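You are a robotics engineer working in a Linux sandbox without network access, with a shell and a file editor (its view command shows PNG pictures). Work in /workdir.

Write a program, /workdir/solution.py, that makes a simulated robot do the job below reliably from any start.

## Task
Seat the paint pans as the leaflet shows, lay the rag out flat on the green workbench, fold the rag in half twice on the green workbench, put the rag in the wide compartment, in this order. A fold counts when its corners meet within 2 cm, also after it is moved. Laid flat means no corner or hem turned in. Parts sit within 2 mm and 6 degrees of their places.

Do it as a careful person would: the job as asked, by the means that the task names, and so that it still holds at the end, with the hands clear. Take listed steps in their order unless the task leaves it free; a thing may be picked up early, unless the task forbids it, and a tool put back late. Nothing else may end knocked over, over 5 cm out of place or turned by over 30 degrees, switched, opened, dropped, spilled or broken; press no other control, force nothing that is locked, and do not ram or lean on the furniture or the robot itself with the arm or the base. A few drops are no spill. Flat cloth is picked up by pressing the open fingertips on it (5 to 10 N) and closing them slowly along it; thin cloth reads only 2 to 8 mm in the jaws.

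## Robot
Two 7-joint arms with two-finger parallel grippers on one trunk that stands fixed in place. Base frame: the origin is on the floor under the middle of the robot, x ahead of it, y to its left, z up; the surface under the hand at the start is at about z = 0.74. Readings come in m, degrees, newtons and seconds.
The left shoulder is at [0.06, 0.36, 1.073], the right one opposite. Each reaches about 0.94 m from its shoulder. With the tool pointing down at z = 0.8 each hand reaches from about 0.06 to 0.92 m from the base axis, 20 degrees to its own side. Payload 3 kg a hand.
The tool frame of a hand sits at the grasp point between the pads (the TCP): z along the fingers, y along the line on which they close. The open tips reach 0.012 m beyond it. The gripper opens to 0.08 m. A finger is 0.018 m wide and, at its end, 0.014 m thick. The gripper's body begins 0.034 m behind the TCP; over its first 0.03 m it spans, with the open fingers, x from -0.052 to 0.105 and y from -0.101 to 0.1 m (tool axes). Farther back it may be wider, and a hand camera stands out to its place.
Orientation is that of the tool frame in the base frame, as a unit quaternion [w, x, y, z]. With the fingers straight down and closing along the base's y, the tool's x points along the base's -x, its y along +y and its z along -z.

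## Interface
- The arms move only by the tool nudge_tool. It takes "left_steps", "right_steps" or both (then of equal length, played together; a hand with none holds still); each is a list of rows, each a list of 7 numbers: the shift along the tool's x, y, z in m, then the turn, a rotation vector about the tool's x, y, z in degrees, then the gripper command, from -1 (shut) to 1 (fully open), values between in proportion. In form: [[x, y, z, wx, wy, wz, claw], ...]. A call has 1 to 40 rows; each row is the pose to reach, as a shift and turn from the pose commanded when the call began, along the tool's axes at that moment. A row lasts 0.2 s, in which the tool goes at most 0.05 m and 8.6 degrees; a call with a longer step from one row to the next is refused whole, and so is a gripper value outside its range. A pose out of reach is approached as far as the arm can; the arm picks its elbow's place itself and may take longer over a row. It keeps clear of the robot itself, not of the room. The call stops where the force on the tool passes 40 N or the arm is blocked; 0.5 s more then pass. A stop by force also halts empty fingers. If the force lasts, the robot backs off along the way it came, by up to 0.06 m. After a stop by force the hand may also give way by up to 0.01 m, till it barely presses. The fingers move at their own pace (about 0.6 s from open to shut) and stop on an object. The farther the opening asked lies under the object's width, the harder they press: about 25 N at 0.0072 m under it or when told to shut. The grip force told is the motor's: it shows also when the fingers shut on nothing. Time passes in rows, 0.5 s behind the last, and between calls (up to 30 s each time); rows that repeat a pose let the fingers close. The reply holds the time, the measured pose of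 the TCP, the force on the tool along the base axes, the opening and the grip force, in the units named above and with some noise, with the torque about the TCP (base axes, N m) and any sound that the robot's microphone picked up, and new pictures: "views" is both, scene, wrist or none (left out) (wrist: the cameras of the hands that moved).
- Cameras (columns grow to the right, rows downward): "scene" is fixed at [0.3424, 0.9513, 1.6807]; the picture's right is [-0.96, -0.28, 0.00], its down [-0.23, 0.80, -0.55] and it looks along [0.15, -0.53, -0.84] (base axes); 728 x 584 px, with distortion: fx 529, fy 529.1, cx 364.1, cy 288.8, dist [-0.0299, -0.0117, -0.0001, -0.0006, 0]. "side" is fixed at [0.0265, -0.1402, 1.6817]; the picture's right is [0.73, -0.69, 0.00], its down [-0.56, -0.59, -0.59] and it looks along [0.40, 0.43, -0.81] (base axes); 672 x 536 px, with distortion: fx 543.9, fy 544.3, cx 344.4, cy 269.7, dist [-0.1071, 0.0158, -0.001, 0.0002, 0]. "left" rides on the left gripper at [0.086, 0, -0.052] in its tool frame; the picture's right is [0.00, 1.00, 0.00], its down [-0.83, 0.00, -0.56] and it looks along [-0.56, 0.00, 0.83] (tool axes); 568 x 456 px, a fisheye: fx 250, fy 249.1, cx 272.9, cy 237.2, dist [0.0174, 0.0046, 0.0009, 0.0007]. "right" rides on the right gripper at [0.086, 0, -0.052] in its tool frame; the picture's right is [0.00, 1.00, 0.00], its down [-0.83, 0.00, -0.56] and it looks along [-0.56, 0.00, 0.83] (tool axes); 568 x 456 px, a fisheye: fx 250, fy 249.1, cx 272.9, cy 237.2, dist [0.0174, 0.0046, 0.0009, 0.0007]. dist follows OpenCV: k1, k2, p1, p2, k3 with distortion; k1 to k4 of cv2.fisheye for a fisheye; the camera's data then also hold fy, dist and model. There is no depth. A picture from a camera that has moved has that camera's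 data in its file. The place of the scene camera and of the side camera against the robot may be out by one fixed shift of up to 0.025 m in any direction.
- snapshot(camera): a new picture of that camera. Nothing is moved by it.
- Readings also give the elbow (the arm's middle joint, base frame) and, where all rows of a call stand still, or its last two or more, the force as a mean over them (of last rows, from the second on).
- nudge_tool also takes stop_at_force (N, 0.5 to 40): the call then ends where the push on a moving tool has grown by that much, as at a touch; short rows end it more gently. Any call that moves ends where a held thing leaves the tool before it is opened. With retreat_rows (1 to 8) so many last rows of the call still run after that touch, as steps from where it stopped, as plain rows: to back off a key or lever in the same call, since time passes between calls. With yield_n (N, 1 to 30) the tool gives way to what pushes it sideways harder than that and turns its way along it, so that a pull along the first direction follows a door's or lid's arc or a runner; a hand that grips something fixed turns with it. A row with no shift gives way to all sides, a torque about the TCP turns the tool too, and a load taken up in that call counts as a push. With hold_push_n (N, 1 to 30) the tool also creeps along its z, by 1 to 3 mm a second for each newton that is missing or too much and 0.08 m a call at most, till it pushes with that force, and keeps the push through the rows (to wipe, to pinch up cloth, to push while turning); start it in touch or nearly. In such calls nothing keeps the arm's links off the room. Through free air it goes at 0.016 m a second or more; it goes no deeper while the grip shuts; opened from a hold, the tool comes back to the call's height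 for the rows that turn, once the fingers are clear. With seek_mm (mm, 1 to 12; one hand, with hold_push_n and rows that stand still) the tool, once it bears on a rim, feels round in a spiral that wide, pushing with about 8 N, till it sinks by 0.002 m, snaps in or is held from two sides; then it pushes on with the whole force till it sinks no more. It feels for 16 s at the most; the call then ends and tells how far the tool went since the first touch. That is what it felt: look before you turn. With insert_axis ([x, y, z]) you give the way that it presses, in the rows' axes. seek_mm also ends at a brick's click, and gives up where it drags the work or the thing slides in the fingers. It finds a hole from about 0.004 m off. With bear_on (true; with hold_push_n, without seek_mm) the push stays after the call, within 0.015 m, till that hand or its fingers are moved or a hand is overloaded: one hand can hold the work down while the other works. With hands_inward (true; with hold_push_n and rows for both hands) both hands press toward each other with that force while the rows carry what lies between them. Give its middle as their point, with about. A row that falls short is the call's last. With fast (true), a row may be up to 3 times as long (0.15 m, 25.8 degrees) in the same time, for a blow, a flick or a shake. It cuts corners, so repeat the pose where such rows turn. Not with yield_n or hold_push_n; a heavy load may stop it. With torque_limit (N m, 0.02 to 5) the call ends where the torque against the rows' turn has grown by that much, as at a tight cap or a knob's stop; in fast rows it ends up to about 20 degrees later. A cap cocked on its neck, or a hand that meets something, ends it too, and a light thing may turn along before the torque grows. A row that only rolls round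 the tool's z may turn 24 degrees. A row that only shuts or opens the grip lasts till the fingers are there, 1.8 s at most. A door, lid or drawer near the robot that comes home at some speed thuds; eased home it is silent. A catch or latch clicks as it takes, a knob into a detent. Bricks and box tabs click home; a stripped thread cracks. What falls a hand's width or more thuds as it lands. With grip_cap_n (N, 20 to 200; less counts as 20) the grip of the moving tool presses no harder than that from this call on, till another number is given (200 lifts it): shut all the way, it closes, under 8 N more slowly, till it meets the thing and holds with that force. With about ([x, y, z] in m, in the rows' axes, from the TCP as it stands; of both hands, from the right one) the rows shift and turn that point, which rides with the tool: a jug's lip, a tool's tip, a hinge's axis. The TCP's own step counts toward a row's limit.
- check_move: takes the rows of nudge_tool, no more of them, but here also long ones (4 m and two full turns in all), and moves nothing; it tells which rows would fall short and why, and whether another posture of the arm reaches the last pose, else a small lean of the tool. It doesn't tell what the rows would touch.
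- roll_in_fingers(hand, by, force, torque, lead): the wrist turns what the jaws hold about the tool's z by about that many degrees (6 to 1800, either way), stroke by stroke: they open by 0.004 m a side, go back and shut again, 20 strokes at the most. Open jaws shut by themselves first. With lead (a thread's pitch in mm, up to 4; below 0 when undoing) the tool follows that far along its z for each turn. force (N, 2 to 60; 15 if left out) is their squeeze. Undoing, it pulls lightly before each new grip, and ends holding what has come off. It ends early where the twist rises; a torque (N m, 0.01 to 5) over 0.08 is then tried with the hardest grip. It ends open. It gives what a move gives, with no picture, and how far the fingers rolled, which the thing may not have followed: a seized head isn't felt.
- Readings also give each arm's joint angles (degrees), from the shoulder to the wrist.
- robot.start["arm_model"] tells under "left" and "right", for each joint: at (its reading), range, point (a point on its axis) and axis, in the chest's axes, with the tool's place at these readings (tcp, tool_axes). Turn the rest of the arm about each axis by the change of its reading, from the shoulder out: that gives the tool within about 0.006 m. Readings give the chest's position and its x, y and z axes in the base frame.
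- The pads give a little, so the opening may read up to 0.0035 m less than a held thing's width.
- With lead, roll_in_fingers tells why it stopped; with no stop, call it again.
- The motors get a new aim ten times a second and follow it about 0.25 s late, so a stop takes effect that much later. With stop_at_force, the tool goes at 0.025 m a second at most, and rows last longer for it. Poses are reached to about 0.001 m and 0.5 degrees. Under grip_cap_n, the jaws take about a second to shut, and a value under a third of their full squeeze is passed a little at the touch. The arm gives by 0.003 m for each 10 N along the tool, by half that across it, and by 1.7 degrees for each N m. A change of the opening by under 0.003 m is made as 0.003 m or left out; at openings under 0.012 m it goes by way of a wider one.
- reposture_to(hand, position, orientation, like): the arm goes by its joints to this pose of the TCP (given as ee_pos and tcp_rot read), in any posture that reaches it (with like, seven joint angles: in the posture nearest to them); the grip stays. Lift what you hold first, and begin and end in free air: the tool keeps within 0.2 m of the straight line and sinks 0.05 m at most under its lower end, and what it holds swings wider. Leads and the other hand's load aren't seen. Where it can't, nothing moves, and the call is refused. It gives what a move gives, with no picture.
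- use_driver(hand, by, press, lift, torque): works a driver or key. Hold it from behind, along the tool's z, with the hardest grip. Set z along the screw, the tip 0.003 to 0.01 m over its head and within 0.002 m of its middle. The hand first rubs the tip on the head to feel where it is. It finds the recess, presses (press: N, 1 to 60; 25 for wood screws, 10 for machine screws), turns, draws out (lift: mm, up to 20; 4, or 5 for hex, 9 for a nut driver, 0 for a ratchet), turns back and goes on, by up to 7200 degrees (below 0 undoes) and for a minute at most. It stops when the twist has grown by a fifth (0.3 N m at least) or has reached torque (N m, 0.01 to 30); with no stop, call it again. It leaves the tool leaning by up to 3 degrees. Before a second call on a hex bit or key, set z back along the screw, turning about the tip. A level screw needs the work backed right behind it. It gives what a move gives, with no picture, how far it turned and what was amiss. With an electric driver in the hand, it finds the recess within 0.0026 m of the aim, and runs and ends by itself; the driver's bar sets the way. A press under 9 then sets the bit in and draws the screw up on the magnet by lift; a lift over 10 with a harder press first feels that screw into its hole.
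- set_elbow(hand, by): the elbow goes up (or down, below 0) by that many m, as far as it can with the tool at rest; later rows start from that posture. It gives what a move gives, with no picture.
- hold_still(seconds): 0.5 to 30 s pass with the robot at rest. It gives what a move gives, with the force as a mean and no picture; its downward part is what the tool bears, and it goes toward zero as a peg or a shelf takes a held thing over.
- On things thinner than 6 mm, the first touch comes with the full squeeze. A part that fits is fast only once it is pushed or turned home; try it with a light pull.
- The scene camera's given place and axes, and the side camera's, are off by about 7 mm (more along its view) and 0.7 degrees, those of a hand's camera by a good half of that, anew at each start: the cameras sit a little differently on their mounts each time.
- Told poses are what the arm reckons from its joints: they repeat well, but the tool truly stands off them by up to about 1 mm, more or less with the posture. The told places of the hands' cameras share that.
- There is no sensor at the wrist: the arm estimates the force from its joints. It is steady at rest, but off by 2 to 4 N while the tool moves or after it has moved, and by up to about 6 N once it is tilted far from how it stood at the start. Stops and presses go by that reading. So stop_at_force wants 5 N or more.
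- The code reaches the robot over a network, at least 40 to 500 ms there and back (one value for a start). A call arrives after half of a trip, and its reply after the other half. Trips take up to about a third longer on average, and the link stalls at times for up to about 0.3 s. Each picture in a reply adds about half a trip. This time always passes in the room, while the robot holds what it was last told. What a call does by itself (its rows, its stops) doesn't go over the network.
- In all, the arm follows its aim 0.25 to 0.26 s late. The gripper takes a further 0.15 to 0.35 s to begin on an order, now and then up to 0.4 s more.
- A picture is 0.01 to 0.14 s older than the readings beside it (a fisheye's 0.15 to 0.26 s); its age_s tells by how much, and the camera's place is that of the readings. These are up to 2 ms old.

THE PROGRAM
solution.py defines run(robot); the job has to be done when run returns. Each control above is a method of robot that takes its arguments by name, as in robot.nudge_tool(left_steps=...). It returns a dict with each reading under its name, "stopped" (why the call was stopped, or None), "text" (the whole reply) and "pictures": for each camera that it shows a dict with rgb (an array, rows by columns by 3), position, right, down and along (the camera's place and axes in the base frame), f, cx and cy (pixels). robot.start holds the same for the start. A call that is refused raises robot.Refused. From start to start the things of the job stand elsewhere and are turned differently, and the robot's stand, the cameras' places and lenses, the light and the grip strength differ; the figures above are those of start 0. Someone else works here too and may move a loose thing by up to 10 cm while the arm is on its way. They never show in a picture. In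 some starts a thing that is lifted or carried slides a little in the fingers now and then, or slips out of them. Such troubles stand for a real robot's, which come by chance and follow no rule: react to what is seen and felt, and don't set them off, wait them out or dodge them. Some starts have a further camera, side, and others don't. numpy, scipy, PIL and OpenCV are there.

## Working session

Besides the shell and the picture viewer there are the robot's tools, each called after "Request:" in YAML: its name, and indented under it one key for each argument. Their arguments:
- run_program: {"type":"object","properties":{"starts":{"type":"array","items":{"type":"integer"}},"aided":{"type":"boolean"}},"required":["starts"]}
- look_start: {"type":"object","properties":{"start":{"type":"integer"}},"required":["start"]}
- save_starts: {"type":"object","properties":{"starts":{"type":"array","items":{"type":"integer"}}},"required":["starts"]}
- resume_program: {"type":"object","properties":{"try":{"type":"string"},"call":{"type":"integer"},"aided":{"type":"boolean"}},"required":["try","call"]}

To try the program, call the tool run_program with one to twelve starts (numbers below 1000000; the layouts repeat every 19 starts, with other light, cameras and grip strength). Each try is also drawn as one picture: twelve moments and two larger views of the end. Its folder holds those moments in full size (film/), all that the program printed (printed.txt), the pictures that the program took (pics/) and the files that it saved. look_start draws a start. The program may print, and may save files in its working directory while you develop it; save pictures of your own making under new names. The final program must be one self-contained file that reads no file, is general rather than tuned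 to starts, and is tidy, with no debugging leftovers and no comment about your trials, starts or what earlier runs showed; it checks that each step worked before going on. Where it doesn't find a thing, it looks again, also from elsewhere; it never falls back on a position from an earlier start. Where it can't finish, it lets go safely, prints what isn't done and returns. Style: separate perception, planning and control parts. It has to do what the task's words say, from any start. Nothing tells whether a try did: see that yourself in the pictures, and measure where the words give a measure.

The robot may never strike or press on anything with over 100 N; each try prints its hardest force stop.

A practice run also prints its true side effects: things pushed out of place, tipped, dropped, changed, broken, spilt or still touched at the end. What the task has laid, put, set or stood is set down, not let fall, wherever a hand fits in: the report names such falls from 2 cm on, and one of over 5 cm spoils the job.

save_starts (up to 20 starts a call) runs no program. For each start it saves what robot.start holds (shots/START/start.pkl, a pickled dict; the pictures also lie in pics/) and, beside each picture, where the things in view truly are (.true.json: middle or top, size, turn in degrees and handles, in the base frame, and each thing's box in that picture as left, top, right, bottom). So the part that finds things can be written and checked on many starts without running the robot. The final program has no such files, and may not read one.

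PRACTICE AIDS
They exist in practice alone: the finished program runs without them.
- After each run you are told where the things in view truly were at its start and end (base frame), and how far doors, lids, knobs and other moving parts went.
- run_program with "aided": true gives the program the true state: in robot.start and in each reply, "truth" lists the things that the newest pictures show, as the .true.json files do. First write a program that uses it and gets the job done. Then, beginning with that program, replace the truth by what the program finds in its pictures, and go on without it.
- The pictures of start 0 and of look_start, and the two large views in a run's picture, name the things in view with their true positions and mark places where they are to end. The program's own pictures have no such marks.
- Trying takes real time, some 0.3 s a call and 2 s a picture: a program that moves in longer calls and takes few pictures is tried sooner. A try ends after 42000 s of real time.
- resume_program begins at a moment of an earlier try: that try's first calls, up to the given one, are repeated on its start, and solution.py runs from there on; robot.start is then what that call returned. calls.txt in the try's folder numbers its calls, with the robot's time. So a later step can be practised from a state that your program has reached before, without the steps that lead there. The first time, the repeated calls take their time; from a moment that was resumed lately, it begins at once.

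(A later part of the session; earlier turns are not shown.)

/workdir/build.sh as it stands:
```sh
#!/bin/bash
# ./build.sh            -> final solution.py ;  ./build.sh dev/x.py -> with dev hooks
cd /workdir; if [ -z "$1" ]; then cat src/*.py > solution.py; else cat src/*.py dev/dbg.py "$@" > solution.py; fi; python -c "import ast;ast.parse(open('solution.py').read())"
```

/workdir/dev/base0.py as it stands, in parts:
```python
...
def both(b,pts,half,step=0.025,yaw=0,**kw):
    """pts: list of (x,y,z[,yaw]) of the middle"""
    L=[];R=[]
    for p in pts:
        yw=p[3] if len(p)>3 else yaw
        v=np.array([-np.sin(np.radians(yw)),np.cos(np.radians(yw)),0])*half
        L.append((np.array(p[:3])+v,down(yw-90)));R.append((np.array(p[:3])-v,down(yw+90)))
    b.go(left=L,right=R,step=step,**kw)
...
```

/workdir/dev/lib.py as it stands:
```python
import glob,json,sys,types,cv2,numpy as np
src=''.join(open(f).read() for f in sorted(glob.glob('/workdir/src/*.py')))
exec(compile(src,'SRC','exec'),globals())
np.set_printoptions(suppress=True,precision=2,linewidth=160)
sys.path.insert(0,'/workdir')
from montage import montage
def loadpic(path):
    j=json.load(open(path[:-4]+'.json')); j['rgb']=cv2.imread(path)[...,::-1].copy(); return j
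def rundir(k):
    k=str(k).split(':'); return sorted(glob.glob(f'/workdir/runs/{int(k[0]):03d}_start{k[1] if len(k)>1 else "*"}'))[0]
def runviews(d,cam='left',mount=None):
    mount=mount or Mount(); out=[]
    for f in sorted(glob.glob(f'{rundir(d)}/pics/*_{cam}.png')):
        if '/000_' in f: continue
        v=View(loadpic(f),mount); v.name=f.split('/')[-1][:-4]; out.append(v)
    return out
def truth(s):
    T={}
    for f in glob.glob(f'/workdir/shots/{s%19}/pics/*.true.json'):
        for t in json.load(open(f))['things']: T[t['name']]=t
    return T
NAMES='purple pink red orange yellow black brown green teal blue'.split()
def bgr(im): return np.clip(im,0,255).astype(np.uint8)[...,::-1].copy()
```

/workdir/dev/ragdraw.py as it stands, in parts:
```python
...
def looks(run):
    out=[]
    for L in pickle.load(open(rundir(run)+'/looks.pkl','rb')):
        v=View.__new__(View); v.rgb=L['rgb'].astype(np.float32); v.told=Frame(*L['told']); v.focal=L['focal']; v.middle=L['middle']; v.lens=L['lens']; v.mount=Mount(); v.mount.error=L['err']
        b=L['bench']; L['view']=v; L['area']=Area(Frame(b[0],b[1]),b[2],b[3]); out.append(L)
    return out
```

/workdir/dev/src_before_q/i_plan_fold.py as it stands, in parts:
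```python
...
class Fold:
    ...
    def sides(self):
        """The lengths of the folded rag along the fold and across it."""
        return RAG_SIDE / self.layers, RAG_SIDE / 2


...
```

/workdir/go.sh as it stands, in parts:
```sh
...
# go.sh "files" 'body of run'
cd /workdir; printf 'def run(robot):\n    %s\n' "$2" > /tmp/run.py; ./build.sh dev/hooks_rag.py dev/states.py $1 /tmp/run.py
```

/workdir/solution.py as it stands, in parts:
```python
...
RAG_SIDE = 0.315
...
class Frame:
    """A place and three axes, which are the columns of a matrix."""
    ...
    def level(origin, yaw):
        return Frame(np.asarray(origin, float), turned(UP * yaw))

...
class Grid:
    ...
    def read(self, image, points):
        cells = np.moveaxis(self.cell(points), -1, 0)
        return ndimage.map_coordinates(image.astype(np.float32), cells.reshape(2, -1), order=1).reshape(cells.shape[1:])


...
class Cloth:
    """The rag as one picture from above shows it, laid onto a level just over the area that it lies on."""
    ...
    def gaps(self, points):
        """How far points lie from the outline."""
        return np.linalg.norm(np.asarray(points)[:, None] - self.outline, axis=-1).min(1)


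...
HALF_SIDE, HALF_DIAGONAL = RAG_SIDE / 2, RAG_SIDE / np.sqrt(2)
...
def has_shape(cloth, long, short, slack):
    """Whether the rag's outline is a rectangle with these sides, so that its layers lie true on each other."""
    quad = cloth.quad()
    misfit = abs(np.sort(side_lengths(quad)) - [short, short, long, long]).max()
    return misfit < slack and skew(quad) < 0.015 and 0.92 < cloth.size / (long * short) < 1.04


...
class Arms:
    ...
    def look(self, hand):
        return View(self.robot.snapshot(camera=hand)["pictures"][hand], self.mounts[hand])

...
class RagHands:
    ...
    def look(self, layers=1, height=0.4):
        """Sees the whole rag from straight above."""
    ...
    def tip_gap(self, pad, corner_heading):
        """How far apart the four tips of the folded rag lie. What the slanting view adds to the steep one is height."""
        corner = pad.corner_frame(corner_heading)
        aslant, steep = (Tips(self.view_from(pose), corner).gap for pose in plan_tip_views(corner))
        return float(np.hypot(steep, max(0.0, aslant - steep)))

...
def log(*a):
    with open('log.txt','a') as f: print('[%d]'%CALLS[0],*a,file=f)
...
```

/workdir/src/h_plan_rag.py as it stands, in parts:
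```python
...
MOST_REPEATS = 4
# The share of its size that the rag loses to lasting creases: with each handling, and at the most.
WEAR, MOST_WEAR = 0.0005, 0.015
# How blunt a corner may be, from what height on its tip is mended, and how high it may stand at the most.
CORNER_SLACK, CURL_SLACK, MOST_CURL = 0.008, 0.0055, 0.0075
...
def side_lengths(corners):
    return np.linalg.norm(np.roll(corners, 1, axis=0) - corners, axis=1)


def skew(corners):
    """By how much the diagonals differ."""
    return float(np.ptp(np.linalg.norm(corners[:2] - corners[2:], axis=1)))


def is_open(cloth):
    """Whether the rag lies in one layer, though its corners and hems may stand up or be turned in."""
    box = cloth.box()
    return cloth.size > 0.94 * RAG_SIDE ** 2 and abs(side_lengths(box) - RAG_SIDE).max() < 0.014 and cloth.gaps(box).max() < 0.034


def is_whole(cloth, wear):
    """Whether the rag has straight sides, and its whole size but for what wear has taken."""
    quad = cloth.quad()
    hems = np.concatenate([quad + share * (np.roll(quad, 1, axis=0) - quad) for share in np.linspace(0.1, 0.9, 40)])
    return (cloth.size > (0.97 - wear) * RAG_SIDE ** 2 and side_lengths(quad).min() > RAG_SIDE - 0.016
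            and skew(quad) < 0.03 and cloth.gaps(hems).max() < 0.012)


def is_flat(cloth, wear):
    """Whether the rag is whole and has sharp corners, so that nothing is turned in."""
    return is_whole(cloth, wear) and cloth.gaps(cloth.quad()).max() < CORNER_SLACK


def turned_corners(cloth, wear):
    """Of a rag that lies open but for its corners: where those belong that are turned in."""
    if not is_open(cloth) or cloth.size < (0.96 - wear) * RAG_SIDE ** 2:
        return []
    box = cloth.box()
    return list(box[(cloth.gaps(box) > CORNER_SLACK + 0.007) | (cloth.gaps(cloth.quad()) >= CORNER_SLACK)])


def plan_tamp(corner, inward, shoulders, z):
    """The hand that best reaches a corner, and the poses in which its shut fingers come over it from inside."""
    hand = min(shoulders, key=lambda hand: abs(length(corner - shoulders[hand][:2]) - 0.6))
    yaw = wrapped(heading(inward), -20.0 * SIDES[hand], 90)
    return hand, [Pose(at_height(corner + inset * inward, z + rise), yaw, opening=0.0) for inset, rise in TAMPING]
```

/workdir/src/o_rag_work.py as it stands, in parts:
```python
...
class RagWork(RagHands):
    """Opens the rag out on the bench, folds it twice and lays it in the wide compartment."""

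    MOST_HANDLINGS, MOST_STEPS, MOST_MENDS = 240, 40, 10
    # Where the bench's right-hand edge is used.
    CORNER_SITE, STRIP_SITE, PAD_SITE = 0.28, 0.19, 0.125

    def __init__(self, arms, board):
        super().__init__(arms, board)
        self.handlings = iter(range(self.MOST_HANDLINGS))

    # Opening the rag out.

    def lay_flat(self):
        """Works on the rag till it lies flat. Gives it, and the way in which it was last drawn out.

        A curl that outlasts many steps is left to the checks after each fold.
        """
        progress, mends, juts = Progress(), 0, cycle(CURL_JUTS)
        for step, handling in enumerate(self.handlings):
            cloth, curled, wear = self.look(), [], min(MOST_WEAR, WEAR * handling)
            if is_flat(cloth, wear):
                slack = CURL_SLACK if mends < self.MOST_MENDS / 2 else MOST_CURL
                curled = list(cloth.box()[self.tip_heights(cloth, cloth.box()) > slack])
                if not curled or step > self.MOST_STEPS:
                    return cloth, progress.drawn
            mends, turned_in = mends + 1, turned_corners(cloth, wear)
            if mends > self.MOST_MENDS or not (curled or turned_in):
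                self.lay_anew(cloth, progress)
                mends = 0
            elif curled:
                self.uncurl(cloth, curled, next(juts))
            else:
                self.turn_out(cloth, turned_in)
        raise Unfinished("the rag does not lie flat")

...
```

```bash
cd /workdir && python - <<'E'
p='src/h_plan_rag.py'; s=open(p).read()
s=s.replace('''# The share of its size that the rag loses to lasting creases: with each handling, and at the most.
WEAR, MOST_WEAR = 0.0005, 0.015
''','')
a=s.index('def is_whole('); b=s.index('def plan_tamp(')
s=s[:a]+'''def is_whole(cloth, worn):
    """Whether the rag has its whole size and straight sides.

    Lasting creases may take a little from a worn rag's size or from a side. A turned-in hem takes from both.
    """
    quad = cloth.quad()
    hems = np.concatenate([quad + share * (np.roll(quad, 1, axis=0) - quad) for share in np.linspace(0.1, 0.9, 40)])
    measures = np.array([cloth.size / RAG_SIDE ** 2, side_lengths(quad).min()])
    full, nearly = measures > [0.97, RAG_SIDE - 0.012], measures > [0.955, RAG_SIDE - 0.016]
    return (full.all() or worn and full.any() and nearly.all()) and skew(quad) < 0.03 and cloth.gaps(hems).max() < 0.012


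def is_flat(cloth, worn):
    """Whether the rag is whole and has sharp corners, so that nothing is turned in."""
    return is_whole(cloth, worn) and cloth.gaps(cloth.quad()).max() < CORNER_SLACK


def turned_corners(cloth, worn):
    """Of a rag that lies open but for its corners: where those belong that are turned in."""
    if not is_open(cloth) or cloth.size < (0.95 if worn else 0.96) * RAG_SIDE ** 2:
        return []
    box = cloth.box()
    return list(box[(cloth.gaps(box) > CORNER_SLACK + 0.007) | (cloth.gaps(cloth.quad()) >= CORNER_SLACK)])


'''+s[b:]
open(p,'w').write(s)
p='src/o_rag_work.py'; s=open(p).read()
s=s.replace('    MOST_HANDLINGS, MOST_STEPS, MOST_MENDS = 240, 40, 10\n','''    # After how many handlings in all the rag counts as worn, and is given up.
    WORN_AFTER, MOST_HANDLINGS = 10, 240
    MOST_STEPS, MOST_MENDS = 40, 10
''')
s=s.replace('cloth, curled, wear = self.look(), [], min(MOST_WEAR, WEAR * handling)','cloth, curled, worn = self.look(), [], handling >= self.WORN_AFTER')
s=s.replace('is_flat(cloth, wear)','is_flat(cloth, worn)').replace('turned_corners(cloth, wear)','turned_corners(cloth, worn)')
open(p,'w').write(s)
p='dev/hooks_rag.py'; s=open(p).read(); open(p,'w').write(s.replace('MOST_WEAR','1'))
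E
./build.sh && python dev/unused.py; grep -n "wear\|WEAR\|VIEW_SLACK" solution.py; cat > /tmp/smoke.py <<'E'
exec(open('/workdir/dev/lib.py').read()); exec(open('/workdir/dev/ragdraw.py').read())
for k,idx in (('59:64',[21]),('81:113',[4]),('75:93',[]),('70:93',[15,16]),('88:131',[1,2,4,5,7,8]),('59:59',[4,11])):
    if not idx: continue
    Ls=looks(k)
    for i in idx:
        c=Cloth(Ls[i]['view'],Ls[i]['area']); print(k,i,is_flat(c,False),is_flat(c,True),len(turned_corners(c,True)))
Cs=[Cloth(L['view'],L['area']) for L in looks('88:131') if L['layers']==1]
r=RagWork(None,Frame.level([.5,.4,.76],0)); it=cycle(Cs); acts=[]
r.look=lambda: next(it); r.tip_heights=lambda c,b: np.array([.01,0,0,0])
r.lay_anew=lambda *a: acts.append('L'); r.uncurl=lambda *a: acts.append('U'); r.turn_out=lambda *a: acts.append('T')
try:
    while True: r.lay_flat(); acts.append('|')
except Unfinished as e: print(''.join(acts),len(acts),e)
Ls=looks('87:132'); pad=Cloth(Ls[0]['view'],Ls[0]['area'],4,paleness); print('132 pad accepted:',has_shape(pad,HALF_SIDE,HALF_SIDE,.02))
vs=iter([Ls[1]['view'],Ls[2]['view']]); r.view_from=lambda p: next(vs); print(r.tip_gap(pad,135))
E
python /tmp/smoke.py; cp solution.py dev/solution_089.py; rm -rf dev/src_089; cp -r src dev/src_089; diff dev/solution_086.py solution.py
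```

```text
unused ['_']
undefined ['trouble']
59:64 21 False False 0
81:113 4 False False 0
70:93 15 False True 1
70:93 16 False True 0
88:131 1 False False 1
88:131 2 False True 1
88:131 4 False False 1
88:131 5 False True 2
88:131 7 False False 0
88:131 8 False False 2
59:59 4 False True 0
59:59 11 False True 0
LTTTTLTTLLLLTUTULTTLLLLTUTULTTLLLLTUTULTTLLLLT|TULTTLLLLTUTULTTLLLLTUTULTTLLLLTUTULTTLLLLT|TULTTLLLLTUTULTTLLLLTUTULTTLLLLTUTULTTLLLLT|TULTTLLLLTUTULTTLLLLTUTULTTLLLLTUTULTTLLLLT|TULTTLLLLTUTULTTLLLLTUTULTTLLLLTUTULTTLLLLT|TULTTLLLLTUTULTTL 240 the rag does not lie flat
132 pad accepted: False
0.013150148536216799
1275,1276c1275,1279
< def is_whole(cloth):
<     """Whether the rag has its whole size and straight sides."""
---
> def is_whole(cloth, worn):
>     """Whether the rag has its whole size and straight sides.
> 
>     Lasting creases may take a little from a worn rag's size or from a side. A turned-in hem takes from both.
>     """
1279,1280c1282,1284
<     return (cloth.size > 0.97 * RAG_SIDE ** 2 and side_lengths(quad).min() > RAG_SIDE - 0.016 and skew(quad) < 0.03
<             and cloth.gaps(hems).max() < 0.012)
---
>     measures = np.array([cloth.size / RAG_SIDE ** 2, side_lengths(quad).min()])
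>     full, nearly = measures > [0.97, RAG_SIDE - 0.012], measures > [0.955, RAG_SIDE - 0.016]
>     return (full.all() or worn and full.any() and nearly.all()) and skew(quad) < 0.03 and cloth.gaps(hems).max() < 0.012
1283c1287
< def is_flat(cloth):
---
> def is_flat(cloth, worn):
1285c1289
<     return is_whole(cloth) and cloth.gaps(cloth.quad()).max() < CORNER_SLACK
---
>     return is_whole(cloth, worn) and cloth.gaps(cloth.quad()).max() < CORNER_SLACK
1288c1292
< def turned_corners(cloth):
---
> def turned_corners(cloth, worn):
1290c1294
<     if not is_open(cloth) or cloth.size < 0.96 * RAG_SIDE ** 2:
---
>     if not is_open(cloth) or cloth.size < (0.95 if worn else 0.96) * RAG_SIDE ** 2:
1320,1321c1324
< # How far apart the tips of the folded rag may seem, and how much farther in a single view.
< MOST_GAP, VIEW_SLACK = 0.0195, 0.009
---
> MOST_GAP = 0.018
1385c1388
<     return misfit < slack and skew(quad) < 0.015 and cloth.size > 0.92 * long * short
---
>     return misfit < slack and skew(quad) < 0.015 and 0.92 < cloth.size / (long * short) < 1.04
2074c2077
<         """How far apart the four tips of the folded rag lie."""
---
>         """How far apart the four tips of the folded rag lie. What the slanting view adds to the steep one is height."""
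2076,2077c2079,2080
<         gaps = [Tips(self.view_from(pose), corner).gap for pose in plan_tip_views(corner)]
<         return float(max(np.mean(gaps), max(gaps) - VIEW_SLACK))
---
>         aslant, steep = (Tips(self.view_from(pose), corner).gap for pose in plan_tip_views(corner))
>         return float(np.hypot(steep, max(0.0, aslant - steep)))
2196c2199,2201
<     MOST_STEPS, MOST_MENDS = 70, 10
---
>     # After how many handlings in all the rag counts as worn, and is given up.
>     WORN_AFTER, MOST_HANDLINGS = 10, 240
>     MOST_STEPS, MOST_MENDS = 40, 10
2199a2205,2208
>     def __init__(self, arms, board):
>         super().__init__(arms, board)
>         self.handlings = iter(range(self.MOST_HANDLINGS))
> 
2203c2212,2215
<         """Works on the rag till it lies flat. Gives it, and the way in which it was last drawn out."""
---
>         """Works on the rag till it lies flat. Gives it, and the way in which it was last drawn out.
> 
>         A curl that outlasts many steps is left to the checks after each fold.
>         """
2205,2207c2217,2219
<         for steps_left in reversed(range(self.MOST_STEPS)):
<             cloth, curled = self.look(), []
<             if is_flat(cloth):
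---
>         for step, handling in enumerate(self.handlings):
>             cloth, curled, worn = self.look(), [], handling >= self.WORN_AFTER
>             if is_flat(cloth, worn):
2210c2222
<                 if not curled or steps_left < 2 * self.MOST_MENDS:
---
>                 if not curled or step > self.MOST_STEPS:
2212,2213c2224,2225
<             mends += 1
<             if mends > self.MOST_MENDS or not (curled or turned_corners(cloth)):
---
>             mends, turned_in = mends + 1, turned_corners(cloth, worn)
>             if mends > self.MOST_MENDS or not (curled or turned_in):
2219c2231
<                 self.turn_out(cloth, turned_corners(cloth))
---
>                 self.turn_out(cloth, turned_in)
```

```bash
cd /workdir && sed -i 's/raise Unfinished("the rag does not lie flat")/raise Unfinished("the rag does not lie flat, and is neither folded nor stowed")/' src/o_rag_work.py && ./build.sh && cp solution.py dev/solution_089.py && cp src/* dev/src_089/ && grep -c "_Spy\|log(.*truth\|pickle" solution.py; tail -14 solution.py
```

```text
0


def run(robot):
    arms = Arms(robot)
    pans, rag = PanWork(arms, "left"), None
    try:
        arms.go("right", Pose(arms.shoulders["right"] + [0.39, 0.16, -0.05], 0.0))
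        pans.run()
        rag = RagWork(arms, pans.board)
        put_rag_away(rag, pans)
        print("The pans are seated, and the rag lies folded in the wide compartment.")
    except Exception as trouble:
        (rag or pans).let_go()
        print(f"Not done: {trouble}." + ("" if rag else " The rag has not been laid out, folded or stowed."))
```

Request:
run_program:
  starts: [140,141,142,143,144,145,146,147,148,149,150,151]
  aided: false

```text
start 140: the program ran to its end; ended at 821 s after 379 calls; force stops 0; side effects: none; picture: runs/089_start140/film.png
truly, at the start (base frame, m): yellow paint pan middle [0.404, 0.643, 0.756], turned 103.0 degrees; orange paint pan middle [0.351, 0.557, 0.756], turned -175.0 degrees; red paint pan middle [0.408, 0.466, 0.756], turned 0.0 degrees; pink paint pan middle [0.345, 0.384, 0.756], turned 2.0 degrees; purple paint pan middle [0.323, 0.745, 0.756], turned 81.0 degrees; blue paint pan middle [0.408, 0.384, 0.756], turned 3.0 degrees; teal paint pan middle [0.408, 0.548, 0.756], turned -3.0 degrees; green paint pan middle [0.345, 0.466, 0.756], turned -1.0 degrees; brown paint pan middle [0.314, 0.685, 0.754], turned -35.0 degrees; black paint pan middle [0.336, 0.614, 0.756], turned -92.0 degrees; rag middle [0.537, 0.063, 0.766], its own corners [[0.587, 0.079, 0.743], [0.516, 0.135, 0.741], [0.585, 0.131, 0.791], [0.545, -0.049, 0.741]], 20% lying open; green workbench top [0.707, 0.518, 0.74], turned 90.0 degrees; wide compartment top [0.577, 0.641, 0.755], turned 90.0 degrees; paint board middle [0.515, 0.548, 0.75], turned -90.0 degrees; sketch box middle [0.577, 0.548, 0.761], turned -90.0 degrees
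truly, at the end (base frame, m): yellow paint pan middle [0.633, 0.499, 0.762], turned 91.0 degrees; orange paint pan middle [0.633, 0.464, 0.762], turned 90.0 degrees; red paint pan middle [0.633, 0.43, 0.762], turned -90.0 degrees; pink paint pan middle [0.632, 0.397, 0.762], turned -90.0 degrees; purple paint pan middle [0.633, 0.363, 0.762], turned 91.0 degrees; blue paint pan middle [0.531, 0.499, 0.762], turned -89.0 degrees; teal paint pan middle [0.531, 0.465, 0.762], turned -90.0 degrees; green paint pan middle [0.531, 0.43, 0.762], turned -90.0 degrees; brown paint pan middle [0.53, 0.396, 0.762], turned -90.0 degrees; black paint pan middle [0.531, 0.362, 0.762], turned -90.0 degrees; rag middle [0.581, 0.65, 0.759], its own corners [[0.49, 0.698, 0.764], [0.492, 0.706, 0.763], [0.496, 0.712, 0.758], [0.497, 0.711, 0.756]], 27% lying open; green workbench top [0.707, 0.518, 0.74], turned 90.0 degrees; wide compartment top [0.577, 0.641, 0.755], turned 90.0 degrees; paint board middle [0.515, 0.548, 0.75], turned -90.0 degrees; sketch box middle [0.577, 0.548, 0.761], turned -90.0 degrees
The pans are seated, and the rag lies folded in the wide compartment.

start 141: the program ran to its end; ended at 1433 s after 609 calls; force stops 0; side effects: none; picture: runs/089_start141/film.png
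truly, at the start (base frame, m): yellow paint pan middle [0.36, 0.608, 0.756], turned 86.0 degrees; orange paint pan middle [0.295, 0.498, 0.756], turned 3.0 degrees; red paint pan middle [0.358, 0.416, 0.756], turned 0.0 degrees; pink paint pan middle [0.295, 0.334, 0.756], turned 2.0 degrees; purple paint pan middle [0.261, 0.642, 0.754], turned 108.0 degrees; blue paint pan middle [0.358, 0.334, 0.756], turned 3.0 degrees; teal paint pan middle [0.362, 0.481, 0.756], turned 106.0 degrees; green paint pan middle [0.273, 0.419, 0.756], turned 75.0 degrees; brown paint pan middle [0.272, 0.567, 0.756], turned -100.0 degrees; black paint pan middle [0.294, 0.709, 0.756], turned -126.0 degrees; rag middle [0.52, -0.003, 0.766], its own corners [[0.584, 0.018, 0.749], [0.508, 0.092, 0.75], [0.579, 0.038, 0.804], [0.539, -0.109, 0.741]], 20% lying open; green workbench top [0.657, 0.468, 0.74], turned 90.0 degrees; wide compartment top [0.527, 0.591, 0.755], turned 90.0 degrees
truly, at the end (base frame, m): yellow paint pan middle [0.582, 0.447, 0.762], turned 90.0 degrees; orange paint pan middle [0.582, 0.413, 0.762], turned -90.0 degrees; red paint pan middle [0.582, 0.38, 0.762], turned -91.0 degrees; pink paint pan middle [0.582, 0.346, 0.762], turned -90.0 degrees; purple paint pan middle [0.582, 0.311, 0.762], turned 90.0 degrees; blue paint pan middle [0.481, 0.448, 0.762], turned -90.0 degrees; teal paint pan middle [0.48, 0.414, 0.762], turned 90.0 degrees; green paint pan middle [0.48, 0.38, 0.762], turned -90.0 degrees; brown paint pan middle [0.481, 0.347, 0.762], turned -90.0 degrees; black paint pan middle [0.48, 0.312, 0.762], turned 90.0 degrees; rag middle [0.525, 0.607, 0.759], its own corners [[0.438, 0.668, 0.756], [0.44, 0.665, 0.758], [0.44, 0.669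, 0.759], [0.445, 0.667, 0.761]], 26% lying open; green workbench top [0.657, 0.468, 0.74], turned 90.0 degrees; wide compartment top [0.527, 0.591, 0.755], turned 90.0 degrees; paint board middle [0.465, 0.498, 0.75], turned -90.0 degrees; sketch box middle [0.527, 0.497, 0.761], turned -90.0 degrees; paint leaflet middle [0.797, 0.423, 0.873], turned -95.0 degrees
Setback: the corners of the folded rag do not meet.
The pans are seated, and the rag lies folded in the wide compartment.

start 142: the program ran to its end; ended at 4318 s after 1743 calls; force stops 0; side effects: none; picture: runs/089_start142/film.png
truly, at the start (base frame, m): yellow paint pan middle [0.358, 0.68, 0.756], turned 1.0 degrees; orange paint pan middle [0.351, 0.761, 0.756], turned -89.0 degrees; red paint pan middle [0.358, 0.516, 0.756], turned 0.0 degrees; pink paint pan middle [0.295, 0.434, 0.756], turned 2.0 degrees; purple paint pan middle [0.261, 0.806, 0.753], turned -17.0 degrees; blue paint pan middle [0.358, 0.434, 0.756], turned 3.0 degrees; teal paint pan middle [0.343, 0.617, 0.756], turned -92.0 degrees; green paint pan middle [0.294, 0.5, 0.756], turned 37.0 degrees; brown paint pan middle [0.295, 0.68, 0.756], turned 0.0 degrees; black paint pan middle [0.358, 0.817, 0.756], turned -84.0 degrees; rag middle [0.504, 0.161, 0.765], its own corners [[0.563, 0.161, 0.755], [0.487, 0.246, 0.756], [0.531, 0.178, 0.814], [0.497, 0.042, 0.741]], 22% lying open; green workbench top [0.657, 0.568, 0.74], turned 90.0 degrees; wide compartment top [0.527, 0.692, 0.755], turned 90.0 degrees
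truly, at the end (base frame, m): yellow paint pan middle [0.582, 0.548, 0.762], turned -90.0 degrees; orange paint pan middle [0.582, 0.514, 0.762], turned -90.0 degrees; red paint pan middle [0.582, 0.481, 0.762], turned -90.0 degrees; pink paint pan middle [0.582, 0.446, 0.762], turned 90.0 degrees; purple paint pan middle [0.582, 0.412, 0.762], turned -90.0 degrees; blue paint pan middle [0.48, 0.549, 0.762], turned -90.0 degrees; teal paint pan middle [0.48, 0.515, 0.762], turned -90.0 degrees; green paint pan middle [0.48, 0.48, 0.762], turned -90.0 degrees; brown paint pan middle [0.481, 0.447, 0.762], turned -89.0 degrees; black paint pan middle [0.481, 0.412, 0.762], turned -90.0 degrees; rag middle [0.53, 0.695, 0.759], its own corners [[0.449, 0.762, 0.758], [0.449, 0.761, 0.756], [0.451, 0.762, 0.765], [0.446, 0.759, 0.759]], 26% lying open; green workbench top [0.657, 0.568, 0.74], turned 90.0 degrees; wide compartment top [0.527, 0.691, 0.755], turned 90.0 degrees; paint board middle [0.465, 0.598, 0.75], turned -90.0 degrees; sketch box middle [0.527, 0.598, 0.761], turned -90.0 degrees
Setback: the corners of the folded rag do not meet.
Setback: the corners of the folded rag do not meet.
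Setback: the rag does not lie folded in the compartment.
The pans are seated, and the rag lies folded in the wide compartment.

start 143: the program ran to its end; ended at 672 s after 355 calls; force stops 0; side effects: none; picture: runs/089_start143/film.png
truly, at the start (base frame, m): yellow paint pan middle [0.408, 0.63, 0.756], turned 1.0 degrees; orange paint pan middle [0.308, 0.547, 0.753], turned -102.0 degrees; red paint pan middle [0.408, 0.495, 0.756], turned 73.0 degrees; pink paint pan middle [0.345, 0.384, 0.756], turned 2.0 degrees; purple paint pan middle [0.322, 0.702, 0.756], turned 107.0 degrees; blue paint pan middle [0.408, 0.384, 0.756], turned 3.0 degrees; teal paint pan middle [0.414, 0.562, 0.756], turned 133.0 degrees; green paint pan middle [0.329, 0.48, 0.756], turned 100.0 degrees; brown paint pan middle [0.326, 0.618, 0.756], turned 142.0 degrees; black paint pan middle [0.379, 0.737, 0.756], turned 177.0 degrees; rag middle [0.507, 0.028, 0.766], its own corners [[0.549, 0.032, 0.741], [0.5, 0.139, 0.743], [0.57, 0.082, 0.806], [0.477, -0.114, 0.741]], 23% lying open; green workbench top [0.707, 0.518, 0.74], turned 90.0 degrees; wide compartment top [0.577, 0.642, 0.755], turned 90.0 degrees; paint board middle [0.515, 0.548, 0.75], turned -90.0 degrees; sketch box middle [0.577, 0.548, 0.761], turned -90.0 degrees
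truly, at the end (base frame, m): yellow paint pan middle [0.632, 0.496, 0.762], turned -90.0 degrees; orange paint pan middle [0.632, 0.463, 0.762], turned 90.0 degrees; red paint pan middle [0.632, 0.428, 0.762], turned -91.0 degrees; pink paint pan middle [0.633, 0.395, 0.762], turned -90.0 degrees; purple paint pan middle [0.632, 0.36, 0.762], turned 90.0 degrees; blue paint pan middle [0.53, 0.496, 0.762], turned -90.0 degrees; teal paint pan middle [0.531, 0.462, 0.762], turned 90.0 degrees; green paint pan middle [0.53, 0.427, 0.762], turned 90.0 degrees; brown paint pan middle [0.53, 0.394, 0.762], turned 90.0 degrees; black paint pan middle [0.531, 0.36, 0.762], turned 90.0 degrees; rag middle [0.575, 0.647, 0.759], its own corners [[0.49, 0.707, 0.758], [0.49, 0.708, 0.756], [0.495, 0.709, 0.759], [0.529, 0.659, 0.758]], 26% lying open; green workbench top [0.707, 0.518, 0.74], turned 90.0 degrees; wide compartment top [0.576, 0.639, 0.755], turned 90.0 degrees; paint board middle [0.515, 0.548, 0.75], turned -90.0 degrees; sketch box middle [0.576, 0.545, 0.761], turned -90.0 degrees; paint leaflet middle [0.848, 0.458, 0.873], turned -93.0 degrees
The pans are seated, and the rag lies folded in the wide compartment.

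start 144: the program ran to its end; ended at 2092 s after 824 calls; force stops 0; side effects: none; picture: runs/089_start144/film.png
truly, at the start (base frame, m): yellow paint pan middle [0.416, 0.613, 0.756], turned -150.0 degrees; orange paint pan middle [0.329, 0.762, 0.756], turned 90.0 degrees; red paint pan middle [0.408, 0.466, 0.756], turned 0.0 degrees; pink paint pan middle [0.345, 0.384, 0.756], turned 2.0 degrees; purple paint pan middle [0.345, 0.712, 0.756], turned -3.0 degrees; blue paint pan middle [0.408, 0.384, 0.756], turned 3.0 degrees; teal paint pan middle [0.4, 0.536, 0.756], turned 23.0 degrees; green paint pan middle [0.345, 0.466, 0.756], turned -1.0 degrees; brown paint pan middle [0.311, 0.554, 0.754], turned 61.0 degrees; black paint pan middle [0.356, 0.628, 0.756], turned -94.0 degrees; rag middle [0.589, 0.05, 0.765], its own corners [[0.624, 0.074, 0.741], [0.547, 0.141, 0.748], [0.611, 0.038, 0.792], [0.593, -0.097, 0.741]], 24% lying open; green workbench top [0.707, 0.518, 0.74], turned 90.0 degrees; wide compartment top [0.577, 0.641, 0.755], turned 90.0 degrees; paint board middle [0.515, 0.548, 0.75], turned -90.0 degrees; sketch box middle [0.577, 0.548, 0.761], turned -90.0 degrees
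truly, at the end (base frame, m): yellow paint pan middle [0.631, 0.498, 0.762], turned 92.0 degrees; orange paint pan middle [0.633, 0.464, 0.762], turned 92.0 degrees; red paint pan middle [0.634, 0.43, 0.762], turned -88.0 degrees; pink paint pan middle [0.635, 0.396, 0.762], turned -87.0 degrees; purple paint pan middle [0.636, 0.362, 0.762], turned -88.0 degrees; blue paint pan middle [0.53, 0.495, 0.762], turned -87.0 degrees; teal paint pan middle [0.531, 0.46, 0.762], turned -88.0 degrees; green paint pan middle [0.531, 0.427, 0.762], turned -88.0 degrees; brown paint pan middle [0.533, 0.392, 0.762], turned -88.0 degrees; black paint pan middle [0.534, 0.358, 0.762], turned -88.0 degrees; rag middle [0.576, 0.643, 0.763], its own corners [[0.489, 0.705, 0.756], [0.495, 0.7, 0.756], [0.49, 0.692, 0.756], [0.494, 0.706, 0.764]], 26% lying open; green workbench top [0.707, 0.518, 0.74], turned 90.0 degrees; wide compartment top [0.571, 0.639, 0.755], turned 92.0 degrees; paint board middle [0.515, 0.548, 0.75], turned -90.0 degrees; sketch box middle [0.574, 0.545, 0.761], turned -88.0 degrees
Setback: the corners of the folded rag do not meet.
The pans are seated, and the rag lies folded in the wide compartment.

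start 145: the program ran to its end; ended at 832 s after 513 calls; force stops 0; side effects: none; picture: runs/089_start145/film.png
truly, at the start (base frame, m): yellow paint pan middle [0.351, 0.723, 0.756], turned -44.0 degrees; orange paint pan middle [0.295, 0.648, 0.756], turned 3.0 degrees; red paint pan middle [0.358, 0.566, 0.756], turned 0.0 degrees; pink paint pan middle [0.295, 0.484, 0.756], turned 2.0 degrees; purple paint pan middle [0.254, 0.855, 0.747], turned 180.0 degrees; blue paint pan middle [0.373, 0.497, 0.756], turned 12.0 degrees; teal paint pan middle [0.356, 0.619, 0.756], turned -99.0 degrees; green paint pan middle [0.295, 0.566, 0.756], turned -1.0 degrees; brown paint pan middle [0.26, 0.717, 0.753], turned 37.0 degrees; black paint pan middle [0.328, 0.861, 0.756], turned 180.0 degrees; rag middle [0.463, 0.134, 0.766], its own corners [[0.511, 0.163, 0.745], [0.444, 0.236, 0.741], [0.508, 0.188, 0.777], [0.481, 0.026, 0.741]], 19% lying open; green workbench top [0.657, 0.618, 0.74], turned 90.0 degrees; wide compartment top [0.527, 0.742, 0.755], turned 90.0 degrees
truly, at the end (base frame, m): yellow paint pan middle [0.351, 0.723, 0.756], turned -44.0 degrees; orange paint pan middle [0.583, 0.565, 0.762], turned -90.0 degrees; red paint pan middle [0.582, 0.531, 0.762], turned -90.0 degrees; pink paint pan middle [0.295, 0.484, 0.756], turned 2.0 degrees; purple paint pan middle [0.583, 0.463, 0.762], turned 91.0 degrees; blue paint pan middle [0.481, 0.598, 0.762], turned -90.0 degrees; teal paint pan middle [0.481, 0.565, 0.762], turned -91.0 degrees; green paint pan middle [0.481, 0.531, 0.762], turned -89.0 degrees; brown paint pan middle [0.481, 0.496, 0.762], turned -90.0 degrees; black paint pan middle [0.481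, 0.463, 0.762], turned 90.0 degrees; rag middle [0.463, 0.134, 0.766], its own corners [[0.511, 0.163, 0.745], [0.444, 0.236, 0.741], [0.508, 0.188, 0.777], [0.481, 0.026, 0.741]], 19% lying open; green workbench top [0.657, 0.618, 0.74], turned 90.0 degrees; wide compartment top [0.527, 0.741, 0.755], turned 90.0 degrees; paint leaflet middle [0.772, 0.562, 0.873], turned -90.0 degrees; sketch box middle [0.527, 0.648, 0.761], turned -90.0 degrees; paint board middle [0.465, 0.648, 0.75], turned -90.0 degrees
Not done: 2 of the pans are not seated. The rag has not been laid out, folded or stowed.

start 146: the program ran to its end; ended at 833 s after 383 calls; force stops 0; side effects: none; picture: runs/089_start146/film.png
truly, at the start (base frame, m): yellow paint pan middle [0.358, 0.68, 0.756], turned 1.0 degrees; orange paint pan middle [0.295, 0.598, 0.756], turned 3.0 degrees; red paint pan middle [0.358, 0.516, 0.756], turned 0.0 degrees; pink paint pan middle [0.295, 0.434, 0.756], turned 2.0 degrees; purple paint pan middle [0.294, 0.816, 0.756], turned 74.0 degrees; blue paint pan middle [0.358, 0.434, 0.756], turned 3.0 degrees; teal paint pan middle [0.365, 0.582, 0.756], turned 50.0 degrees; green paint pan middle [0.281, 0.516, 0.756], turned 75.0 degrees; brown paint pan middle [0.249, 0.642, 0.747], turned -179.0 degrees; black paint pan middle [0.358, 0.762, 0.756], turned -2.0 degrees; rag middle [0.483, 0.084, 0.768], its own corners [[0.53, 0.105, 0.743], [0.457, 0.174, 0.741], [0.527, 0.156, 0.792], [0.473, -0.025, 0.741]], 20% lying open; green workbench top [0.657, 0.568, 0.74], turned 90.0 degrees; wide compartment top [0.527, 0.692, 0.755], turned 90.0 degrees; sketch box middle [0.527, 0.598, 0.761], turned -90.0 degrees;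 paint board middle [0.465, 0.598, 0.75], turned -90.0 degrees; paint leaflet middle [0.777, 0.536, 0.873], turned -89.0 degrees
truly, at the end (base frame, m): yellow paint pan middle [0.581, 0.54, 0.762], turned -91.0 degrees; orange paint pan middle [0.581, 0.505, 0.762], turned -91.0 degrees; red paint pan middle [0.581, 0.472, 0.762], turned -91.0 degrees; pink paint pan middle [0.58, 0.438, 0.762], turned -91.0 degrees; purple paint pan middle [0.58, 0.403, 0.762], turned 89.0 degrees; blue paint pan middle [0.48, 0.54, 0.762], turned -91.0 degrees; teal paint pan middle [0.48, 0.507, 0.762], turned -91.0 degrees; green paint pan middle [0.479, 0.473, 0.762], turned 89.0 degrees; brown paint pan middle [0.479, 0.439, 0.762], turned 89.0 degrees; black paint pan middle [0.478, 0.405, 0.762], turned -91.0 degrees; rag middle [0.531, 0.692, 0.759], its own corners [[0.45, 0.75, 0.77], [0.447, 0.746, 0.77], [0.444, 0.752, 0.76], [0.449, 0.756, 0.756]], 27% lying open; green workbench top [0.657, 0.568, 0.74], turned 90.0 degrees; wide compartment top [0.527, 0.683, 0.755], turned 89.0 degrees; sketch box middle [0.526, 0.589, 0.761], turned -91.0 degrees; paint board middle [0.465, 0.598, 0.75], turned -90.0 degrees; paint leaflet middle [0.777, 0.536, 0.873], turned -89.0 degrees
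The pans are seated, and the rag lies folded in the wide compartment.

start 147: the program ran to its end; ended at 856 s after 385 calls; force stops 0; side effects: none; picture: runs/089_start147/film.png
truly, at the start (base frame, m): yellow paint pan middle [0.351, 0.71, 0.756], turned 91.0 degrees; orange paint pan middle [0.293, 0.787, 0.756], turned -102.0 degrees; red paint pan middle [0.358, 0.577, 0.756], turned 90.0 degrees; pink paint pan middle [0.295, 0.484, 0.756], turned 2.0 degrees; purple paint pan middle [0.259, 0.86, 0.753], turned 108.0 degrees; blue paint pan middle [0.358, 0.484, 0.756], turned 3.0 degrees; teal paint pan middle [0.358, 0.648, 0.756], turned -3.0 degrees; green paint pan middle [0.258, 0.567, 0.753], turned 57.0 degrees; brown paint pan middle [0.295, 0.73, 0.756], turned 0.0 degrees; black paint pan middle [0.368, 0.83, 0.756], turned 96.0 degrees; rag middle [0.469, 0.101, 0.763], its own corners [[0.512, 0.124, 0.741], [0.423, 0.209, 0.752], [0.482, 0.105, 0.788], [0.483, -0.026, 0.741]], 25% lying open; green workbench top [0.657, 0.618, 0.74], turned 90.0 degrees; wide compartment top [0.527, 0.742, 0.755], turned 90.0 degrees
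truly, at the end (base frame, m): yellow paint pan middle [0.588, 0.599, 0.762], turned 90.0 degrees; orange paint pan middle [0.588, 0.565, 0.762], turned -90.0 degrees; red paint pan middle [0.588, 0.531, 0.762], turned 90.0 degrees; pink paint pan middle [0.589, 0.497, 0.762], turned -91.0 degrees; purple paint pan middle [0.589, 0.464, 0.762], turned 91.0 degrees; blue paint pan middle [0.486, 0.6, 0.762], turned -89.0 degrees; teal paint pan middle [0.487, 0.565, 0.762], turned -90.0 degrees; green paint pan middle [0.487, 0.531, 0.762], turned -90.0 degrees; brown paint pan middle [0.487, 0.497, 0.762], turned -90.0 degrees; black paint pan middle [0.487, 0.464, 0.762], turned -90.0 degrees; rag middle [0.539, 0.749, 0.759], its own corners [[0.46, 0.821, 0.764], [0.461, 0.819, 0.758], [0.464, 0.819, 0.756], [0.467, 0.816, 0.765]], 26% lying open; green workbench top [0.657, 0.618, 0.74], turned 90.0 degrees; wide compartment top [0.532, 0.742, 0.755], turned 90.0 degrees; paint board middle [0.465, 0.648, 0.75], turned -90.0 degrees; sketch box middle [0.532, 0.648, 0.761], turned -90.0 degrees; paint leaflet middle [0.798, 0.593, 0.873], turned -89.0 degrees
The pans are seated, and the rag lies folded in the wide compartment.

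start 148: the program ran to its end; ended at 2600 s after 1112 calls; force stops 0; side effects: none; picture: runs/089_start148/film.png
truly, at the start (base frame, m): yellow paint pan middle [0.405, 0.65, 0.756], turned 143.0 degrees; orange paint pan middle [0.345, 0.548, 0.756], turned 3.0 degrees; red paint pan middle [0.408, 0.466, 0.756], turned 0.0 degrees; pink paint pan middle [0.345, 0.384, 0.756], turned 2.0 degrees; purple paint pan middle [0.312, 0.724, 0.754], turned -94.0 degrees; blue paint pan middle [0.408, 0.384, 0.756], turned 3.0 degrees; teal paint pan middle [0.408, 0.58, 0.756], turned -31.0 degrees; green paint pan middle [0.307, 0.457, 0.752], turned -164.0 degrees; brown paint pan middle [0.345, 0.63, 0.756], turned 0.0 degrees; black paint pan middle [0.403, 0.737, 0.756], turned -3.0 degrees; rag middle [0.481, 0.051, 0.769], its own corners [[0.526, 0.064, 0.741], [0.455, 0.142, 0.757], [0.552, 0.075, 0.775], [0.469, -0.073, 0.741]], 19% lying open; green workbench top [0.707, 0.518, 0.74], turned 90.0 degrees; wide compartment top [0.577, 0.641, 0.755], turned 90.0 degrees; paint board middle [0.515, 0.548, 0.75], turned -90.0 degrees; sketch box middle [0.577, 0.548, 0.761], turned -90.0 degrees
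truly, at the end (base frame, m): yellow paint pan middle [0.631, 0.497, 0.762], turned 91.0 degrees; orange paint pan middle [0.632, 0.463, 0.762], turned -89.0 degrees; red paint pan middle [0.632, 0.429, 0.762], turned -89.0 degrees; pink paint pan middle [0.632, 0.396, 0.762], turned -90.0 degrees; purple paint pan middle [0.632, 0.361, 0.762], turned -90.0 degrees; blue paint pan middle [0.529, 0.496, 0.762], turned -89.0 degrees; teal paint pan middle [0.53, 0.462, 0.762], turned -89.0 degrees; green paint pan middle [0.529, 0.429, 0.762], turned 91.0 degrees; brown paint pan middle [0.53, 0.395, 0.762], turned -89.0 degrees; black paint pan middle [0.53, 0.36, 0.762], turned -89.0 degrees; rag middle [0.582, 0.64, 0.76], its own corners [[0.502, 0.707, 0.758], [0.515, 0.692, 0.759], [0.505, 0.706, 0.76], [0.504, 0.709, 0.756]], 26% lying open; green workbench top [0.707, 0.518, 0.74], turned 90.0 degrees; wide compartment top [0.573, 0.639, 0.755], turned 91.0 degrees; paint board middle [0.515, 0.548, 0.75], turned -90.0 degrees; sketch box middle [0.574, 0.546, 0.761], turned -89.0 degrees
Setback: the corners of the folded rag do not meet.
Setback: the corners of the folded rag do not meet.
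The pans are seated, and the rag lies folded in the wide compartment.

start 149: the program ran to its end; ended at 5984 s after 2564 calls; force stops 1, the hardest at 57 N; side effects: none; picture: runs/089_start149/film.png
truly, at the start (base frame, m): yellow paint pan middle [0.408, 0.73, 0.756], turned 1.0 degrees; orange paint pan middle [0.309, 0.629, 0.753], turned 67.0 degrees; red paint pan middle [0.408, 0.566, 0.756], turned 0.0 degrees; pink paint pan middle [0.345, 0.484, 0.756], turned 2.0 degrees; purple paint pan middle [0.343, 0.825, 0.756], turned 126.0 degrees; blue paint pan middle [0.411, 0.507, 0.756], turned 82.0 degrees; teal paint pan middle [0.408, 0.648, 0.756], turned -3.0 degrees; green paint pan middle [0.345, 0.566, 0.756], turned -1.0 degrees; brown paint pan middle [0.361, 0.691, 0.756], turned 176.0 degrees; black paint pan middle [0.408, 0.812, 0.756], turned -2.0 degrees; rag middle [0.52, 0.154, 0.767], its own corners [[0.57, 0.168, 0.751], [0.513, 0.259, 0.742], [0.578, 0.207, 0.774], [0.569, 0.047, 0.742]], 20% lying open; green workbench top [0.707, 0.618, 0.74], turned 90.0 degrees; wide compartment top [0.577, 0.741, 0.755], turned 90.0 degrees; paint board middle [0.515, 0.648, 0.75], turned -90.0 degrees; sketch box middle [0.577, 0.648, 0.761], turned -90.0 degrees
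truly, at the end (base frame, m): yellow paint pan middle [0.632, 0.598, 0.762], turned -90.0 degrees; orange paint pan middle [0.631, 0.564, 0.762], turned -90.0 degrees; red paint pan middle [0.631, 0.53, 0.762], turned -90.0 degrees; pink paint pan middle [0.631, 0.497, 0.762], turned -90.0 degrees; purple paint pan middle [0.631, 0.462, 0.762], turned 89.0 degrees; blue paint pan middle [0.529, 0.598, 0.762], turned -90.0 degrees; teal paint pan middle [0.529, 0.565, 0.762], turned -91.0 degrees; green paint pan middle [0.53, 0.531, 0.762], turned -91.0 degrees; brown paint pan middle [0.529, 0.497, 0.762], turned 89.0 degrees; black paint pan middle [0.529, 0.463, 0.762], turned -91.0 degrees; rag middle [0.625, 0.109, 0.743], its own corners [[0.55, 0.264, 0.749], [0.555, -0.04, 0.757], [0.554, -0.05, 0.744], [0.556, 0.267, 0.741]], 50% lying open; green workbench top [0.707, 0.618, 0.74], turned 90.0 degrees; wide compartment top [0.576, 0.741, 0.755], turned 90.0 degrees
Setback: the second fold is not true.
Setback: a corner stands up that the second fold would tuck in.
Setback: a corner stands up that the second fold would tuck in.
Setback: the first fold is not true.
Setback: the second fold is not true.
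Setback: the corners of the folded rag do not meet.
Setback: the corners of the folded rag do not meet.
Setback: the corners of the folded rag do not meet.
Setback: the corners of the folded rag do not meet.
Setback: a corner stands up that the second fold would tuck in.
Setback: a corner stands up that the second fold would tuck in.
Setback: a corner stands up that the second fold would tuck in.
Not done: a corner stands up that the second fold would tuck in.

start 150: the program ran to its end; ended at 752 s after 403 calls; force stops 0; side effects: none; picture: runs/089_start150/film.png
truly, at the start (base frame, m): yellow paint pan middle [0.458, 0.68, 0.756], turned 1.0 degrees; orange paint pan middle [0.395, 0.598, 0.756], turned 3.0 degrees; red paint pan middle [0.458, 0.516, 0.756], turned 0.0 degrees; pink paint pan middle [0.364, 0.439, 0.755], turned 68.0 degrees; purple paint pan middle [0.405, 0.795, 0.756], turned 77.0 degrees; blue paint pan middle [0.458, 0.434, 0.756], turned 3.0 degrees; teal paint pan middle [0.458, 0.598, 0.756], turned -3.0 degrees; green paint pan middle [0.36, 0.519, 0.752], turned -180.0 degrees; brown paint pan middle [0.36, 0.705, 0.753], turned -27.0 degrees; black paint pan middle [0.458, 0.762, 0.756], turned -2.0 degrees; rag middle [0.51, 0.124, 0.768], its own corners [[0.561, 0.139, 0.743], [0.503, 0.202, 0.76], [0.581, 0.139, 0.794], [0.533, 0.0, 0.741]], 21% lying open; green workbench top [0.757, 0.568, 0.74], turned 90.0 degrees; wide compartment top [0.627, 0.692, 0.755], turned 90.0 degrees; paint board middle [0.565, 0.598, 0.75], turned -90.0 degrees; sketch box middle [0.627, 0.598, 0.761], turned -90.0 degrees
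truly, at the end (base frame, m): yellow paint pan middle [0.682, 0.548, 0.762], turned -90.0 degrees; orange paint pan middle [0.683, 0.514, 0.762], turned -90.0 degrees; red paint pan middle [0.682, 0.48, 0.762], turned -90.0 degrees; pink paint pan middle [0.682, 0.446, 0.762], turned -90.0 degrees; purple paint pan middle [0.682, 0.413, 0.762], turned -90.0 degrees; blue paint pan middle [0.58, 0.549, 0.762], turned -90.0 degrees; teal paint pan middle [0.58, 0.514, 0.762], turned -90.0 degrees; green paint pan middle [0.58, 0.48, 0.762], turned 90.0 degrees; brown paint pan middle [0.581, 0.447, 0.762], turned -90.0 degrees; black paint pan middle [0.58, 0.413, 0.762], turned -90.0 degrees; rag middle [0.627, 0.703, 0.759], its own corners [[0.542, 0.764, 0.758], [0.538, 0.757, 0.758], [0.539, 0.756, 0.762], [0.544, 0.764, 0.756]], 26% lying open; green workbench top [0.757, 0.568, 0.74], turned 90.0 degrees; wide compartment top [0.627, 0.691, 0.755], turned 90.0 degrees; paint board middle [0.565, 0.598, 0.75], turned -90.0 degrees; sketch box middle [0.626, 0.597, 0.761], turned -90.0 degrees
The pans are seated, and the rag lies folded in the wide compartment.

start 151: the program ran to its end; ended at 1022 s after 487 calls; force stops 0; side effects: none; picture: runs/089_start151/film.png
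truly, at the start (base frame, m): yellow paint pan middle [0.358, 0.68, 0.756], turned 1.0 degrees; orange paint pan middle [0.295, 0.598, 0.756], turned 3.0 degrees; red paint pan middle [0.358, 0.516, 0.756], turned 0.0 degrees; pink paint pan middle [0.295, 0.434, 0.756], turned 2.0 degrees; purple paint pan middle [0.261, 0.807, 0.753], turned -10.0 degrees; blue paint pan middle [0.358, 0.434, 0.756], turned 3.0 degrees; teal paint pan middle [0.358, 0.598, 0.756], turned -3.0 degrees; green paint pan middle [0.291, 0.53, 0.756], turned 87.0 degrees; brown paint pan middle [0.303, 0.707, 0.756], turned -21.0 degrees; black paint pan middle [0.331, 0.807, 0.756], turned 47.0 degrees; rag middle [0.442, 0.09, 0.762], its own corners [[0.488, 0.096, 0.741], [0.459, 0.203, 0.749], [0.449, 0.103, 0.786], [0.429, -0.042, 0.741]], 26% lying open; green workbench top [0.657, 0.568, 0.74], turned 90.0 degrees; wide compartment top [0.527, 0.692, 0.755], turned 90.0 degrees; paint board middle [0.465, 0.598, 0.75], turned -90.0 degrees; sketch box middle [0.527, 0.598, 0.761], turned -90.0 degrees
truly, at the end (base frame, m): yellow paint pan middle [0.582, 0.549, 0.762], turned -90.0 degrees; orange paint pan middle [0.583, 0.515, 0.762], turned -91.0 degrees; red paint pan middle [0.583, 0.48, 0.762], turned -90.0 degrees; pink paint pan middle [0.584, 0.446, 0.762], turned -90.0 degrees; purple paint pan middle [0.583, 0.412, 0.762], turned -90.0 degrees; blue paint pan middle [0.481, 0.549, 0.762], turned -90.0 degrees; teal paint pan middle [0.481, 0.515, 0.762], turned -90.0 degrees; green paint pan middle [0.481, 0.481, 0.762], turned 90.0 degrees; brown paint pan middle [0.481, 0.447, 0.762], turned -90.0 degrees; black paint pan middle [0.482, 0.412, 0.762],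 turned -90.0 degrees; rag middle [0.53, 0.699, 0.759], its own corners [[0.449, 0.761, 0.765], [0.446, 0.76, 0.756], [0.446, 0.76, 0.759], [0.449, 0.763, 0.761]], 26% lying open; green workbench top [0.657, 0.568, 0.74], turned 90.0 degrees; wide compartment top [0.527, 0.691, 0.755], turned 90.0 degrees; paint board middle [0.465, 0.598, 0.75], turned -90.0 degrees; sketch box middle [0.527, 0.598, 0.761], turned -90.0 degrees; paint leaflet middle [0.785, 0.545, 0.873], turned -89.0 degrees
Setback: the corners of the folded rag do not meet.
The pans are seated, and the rag lies folded in the wide compartment.
```

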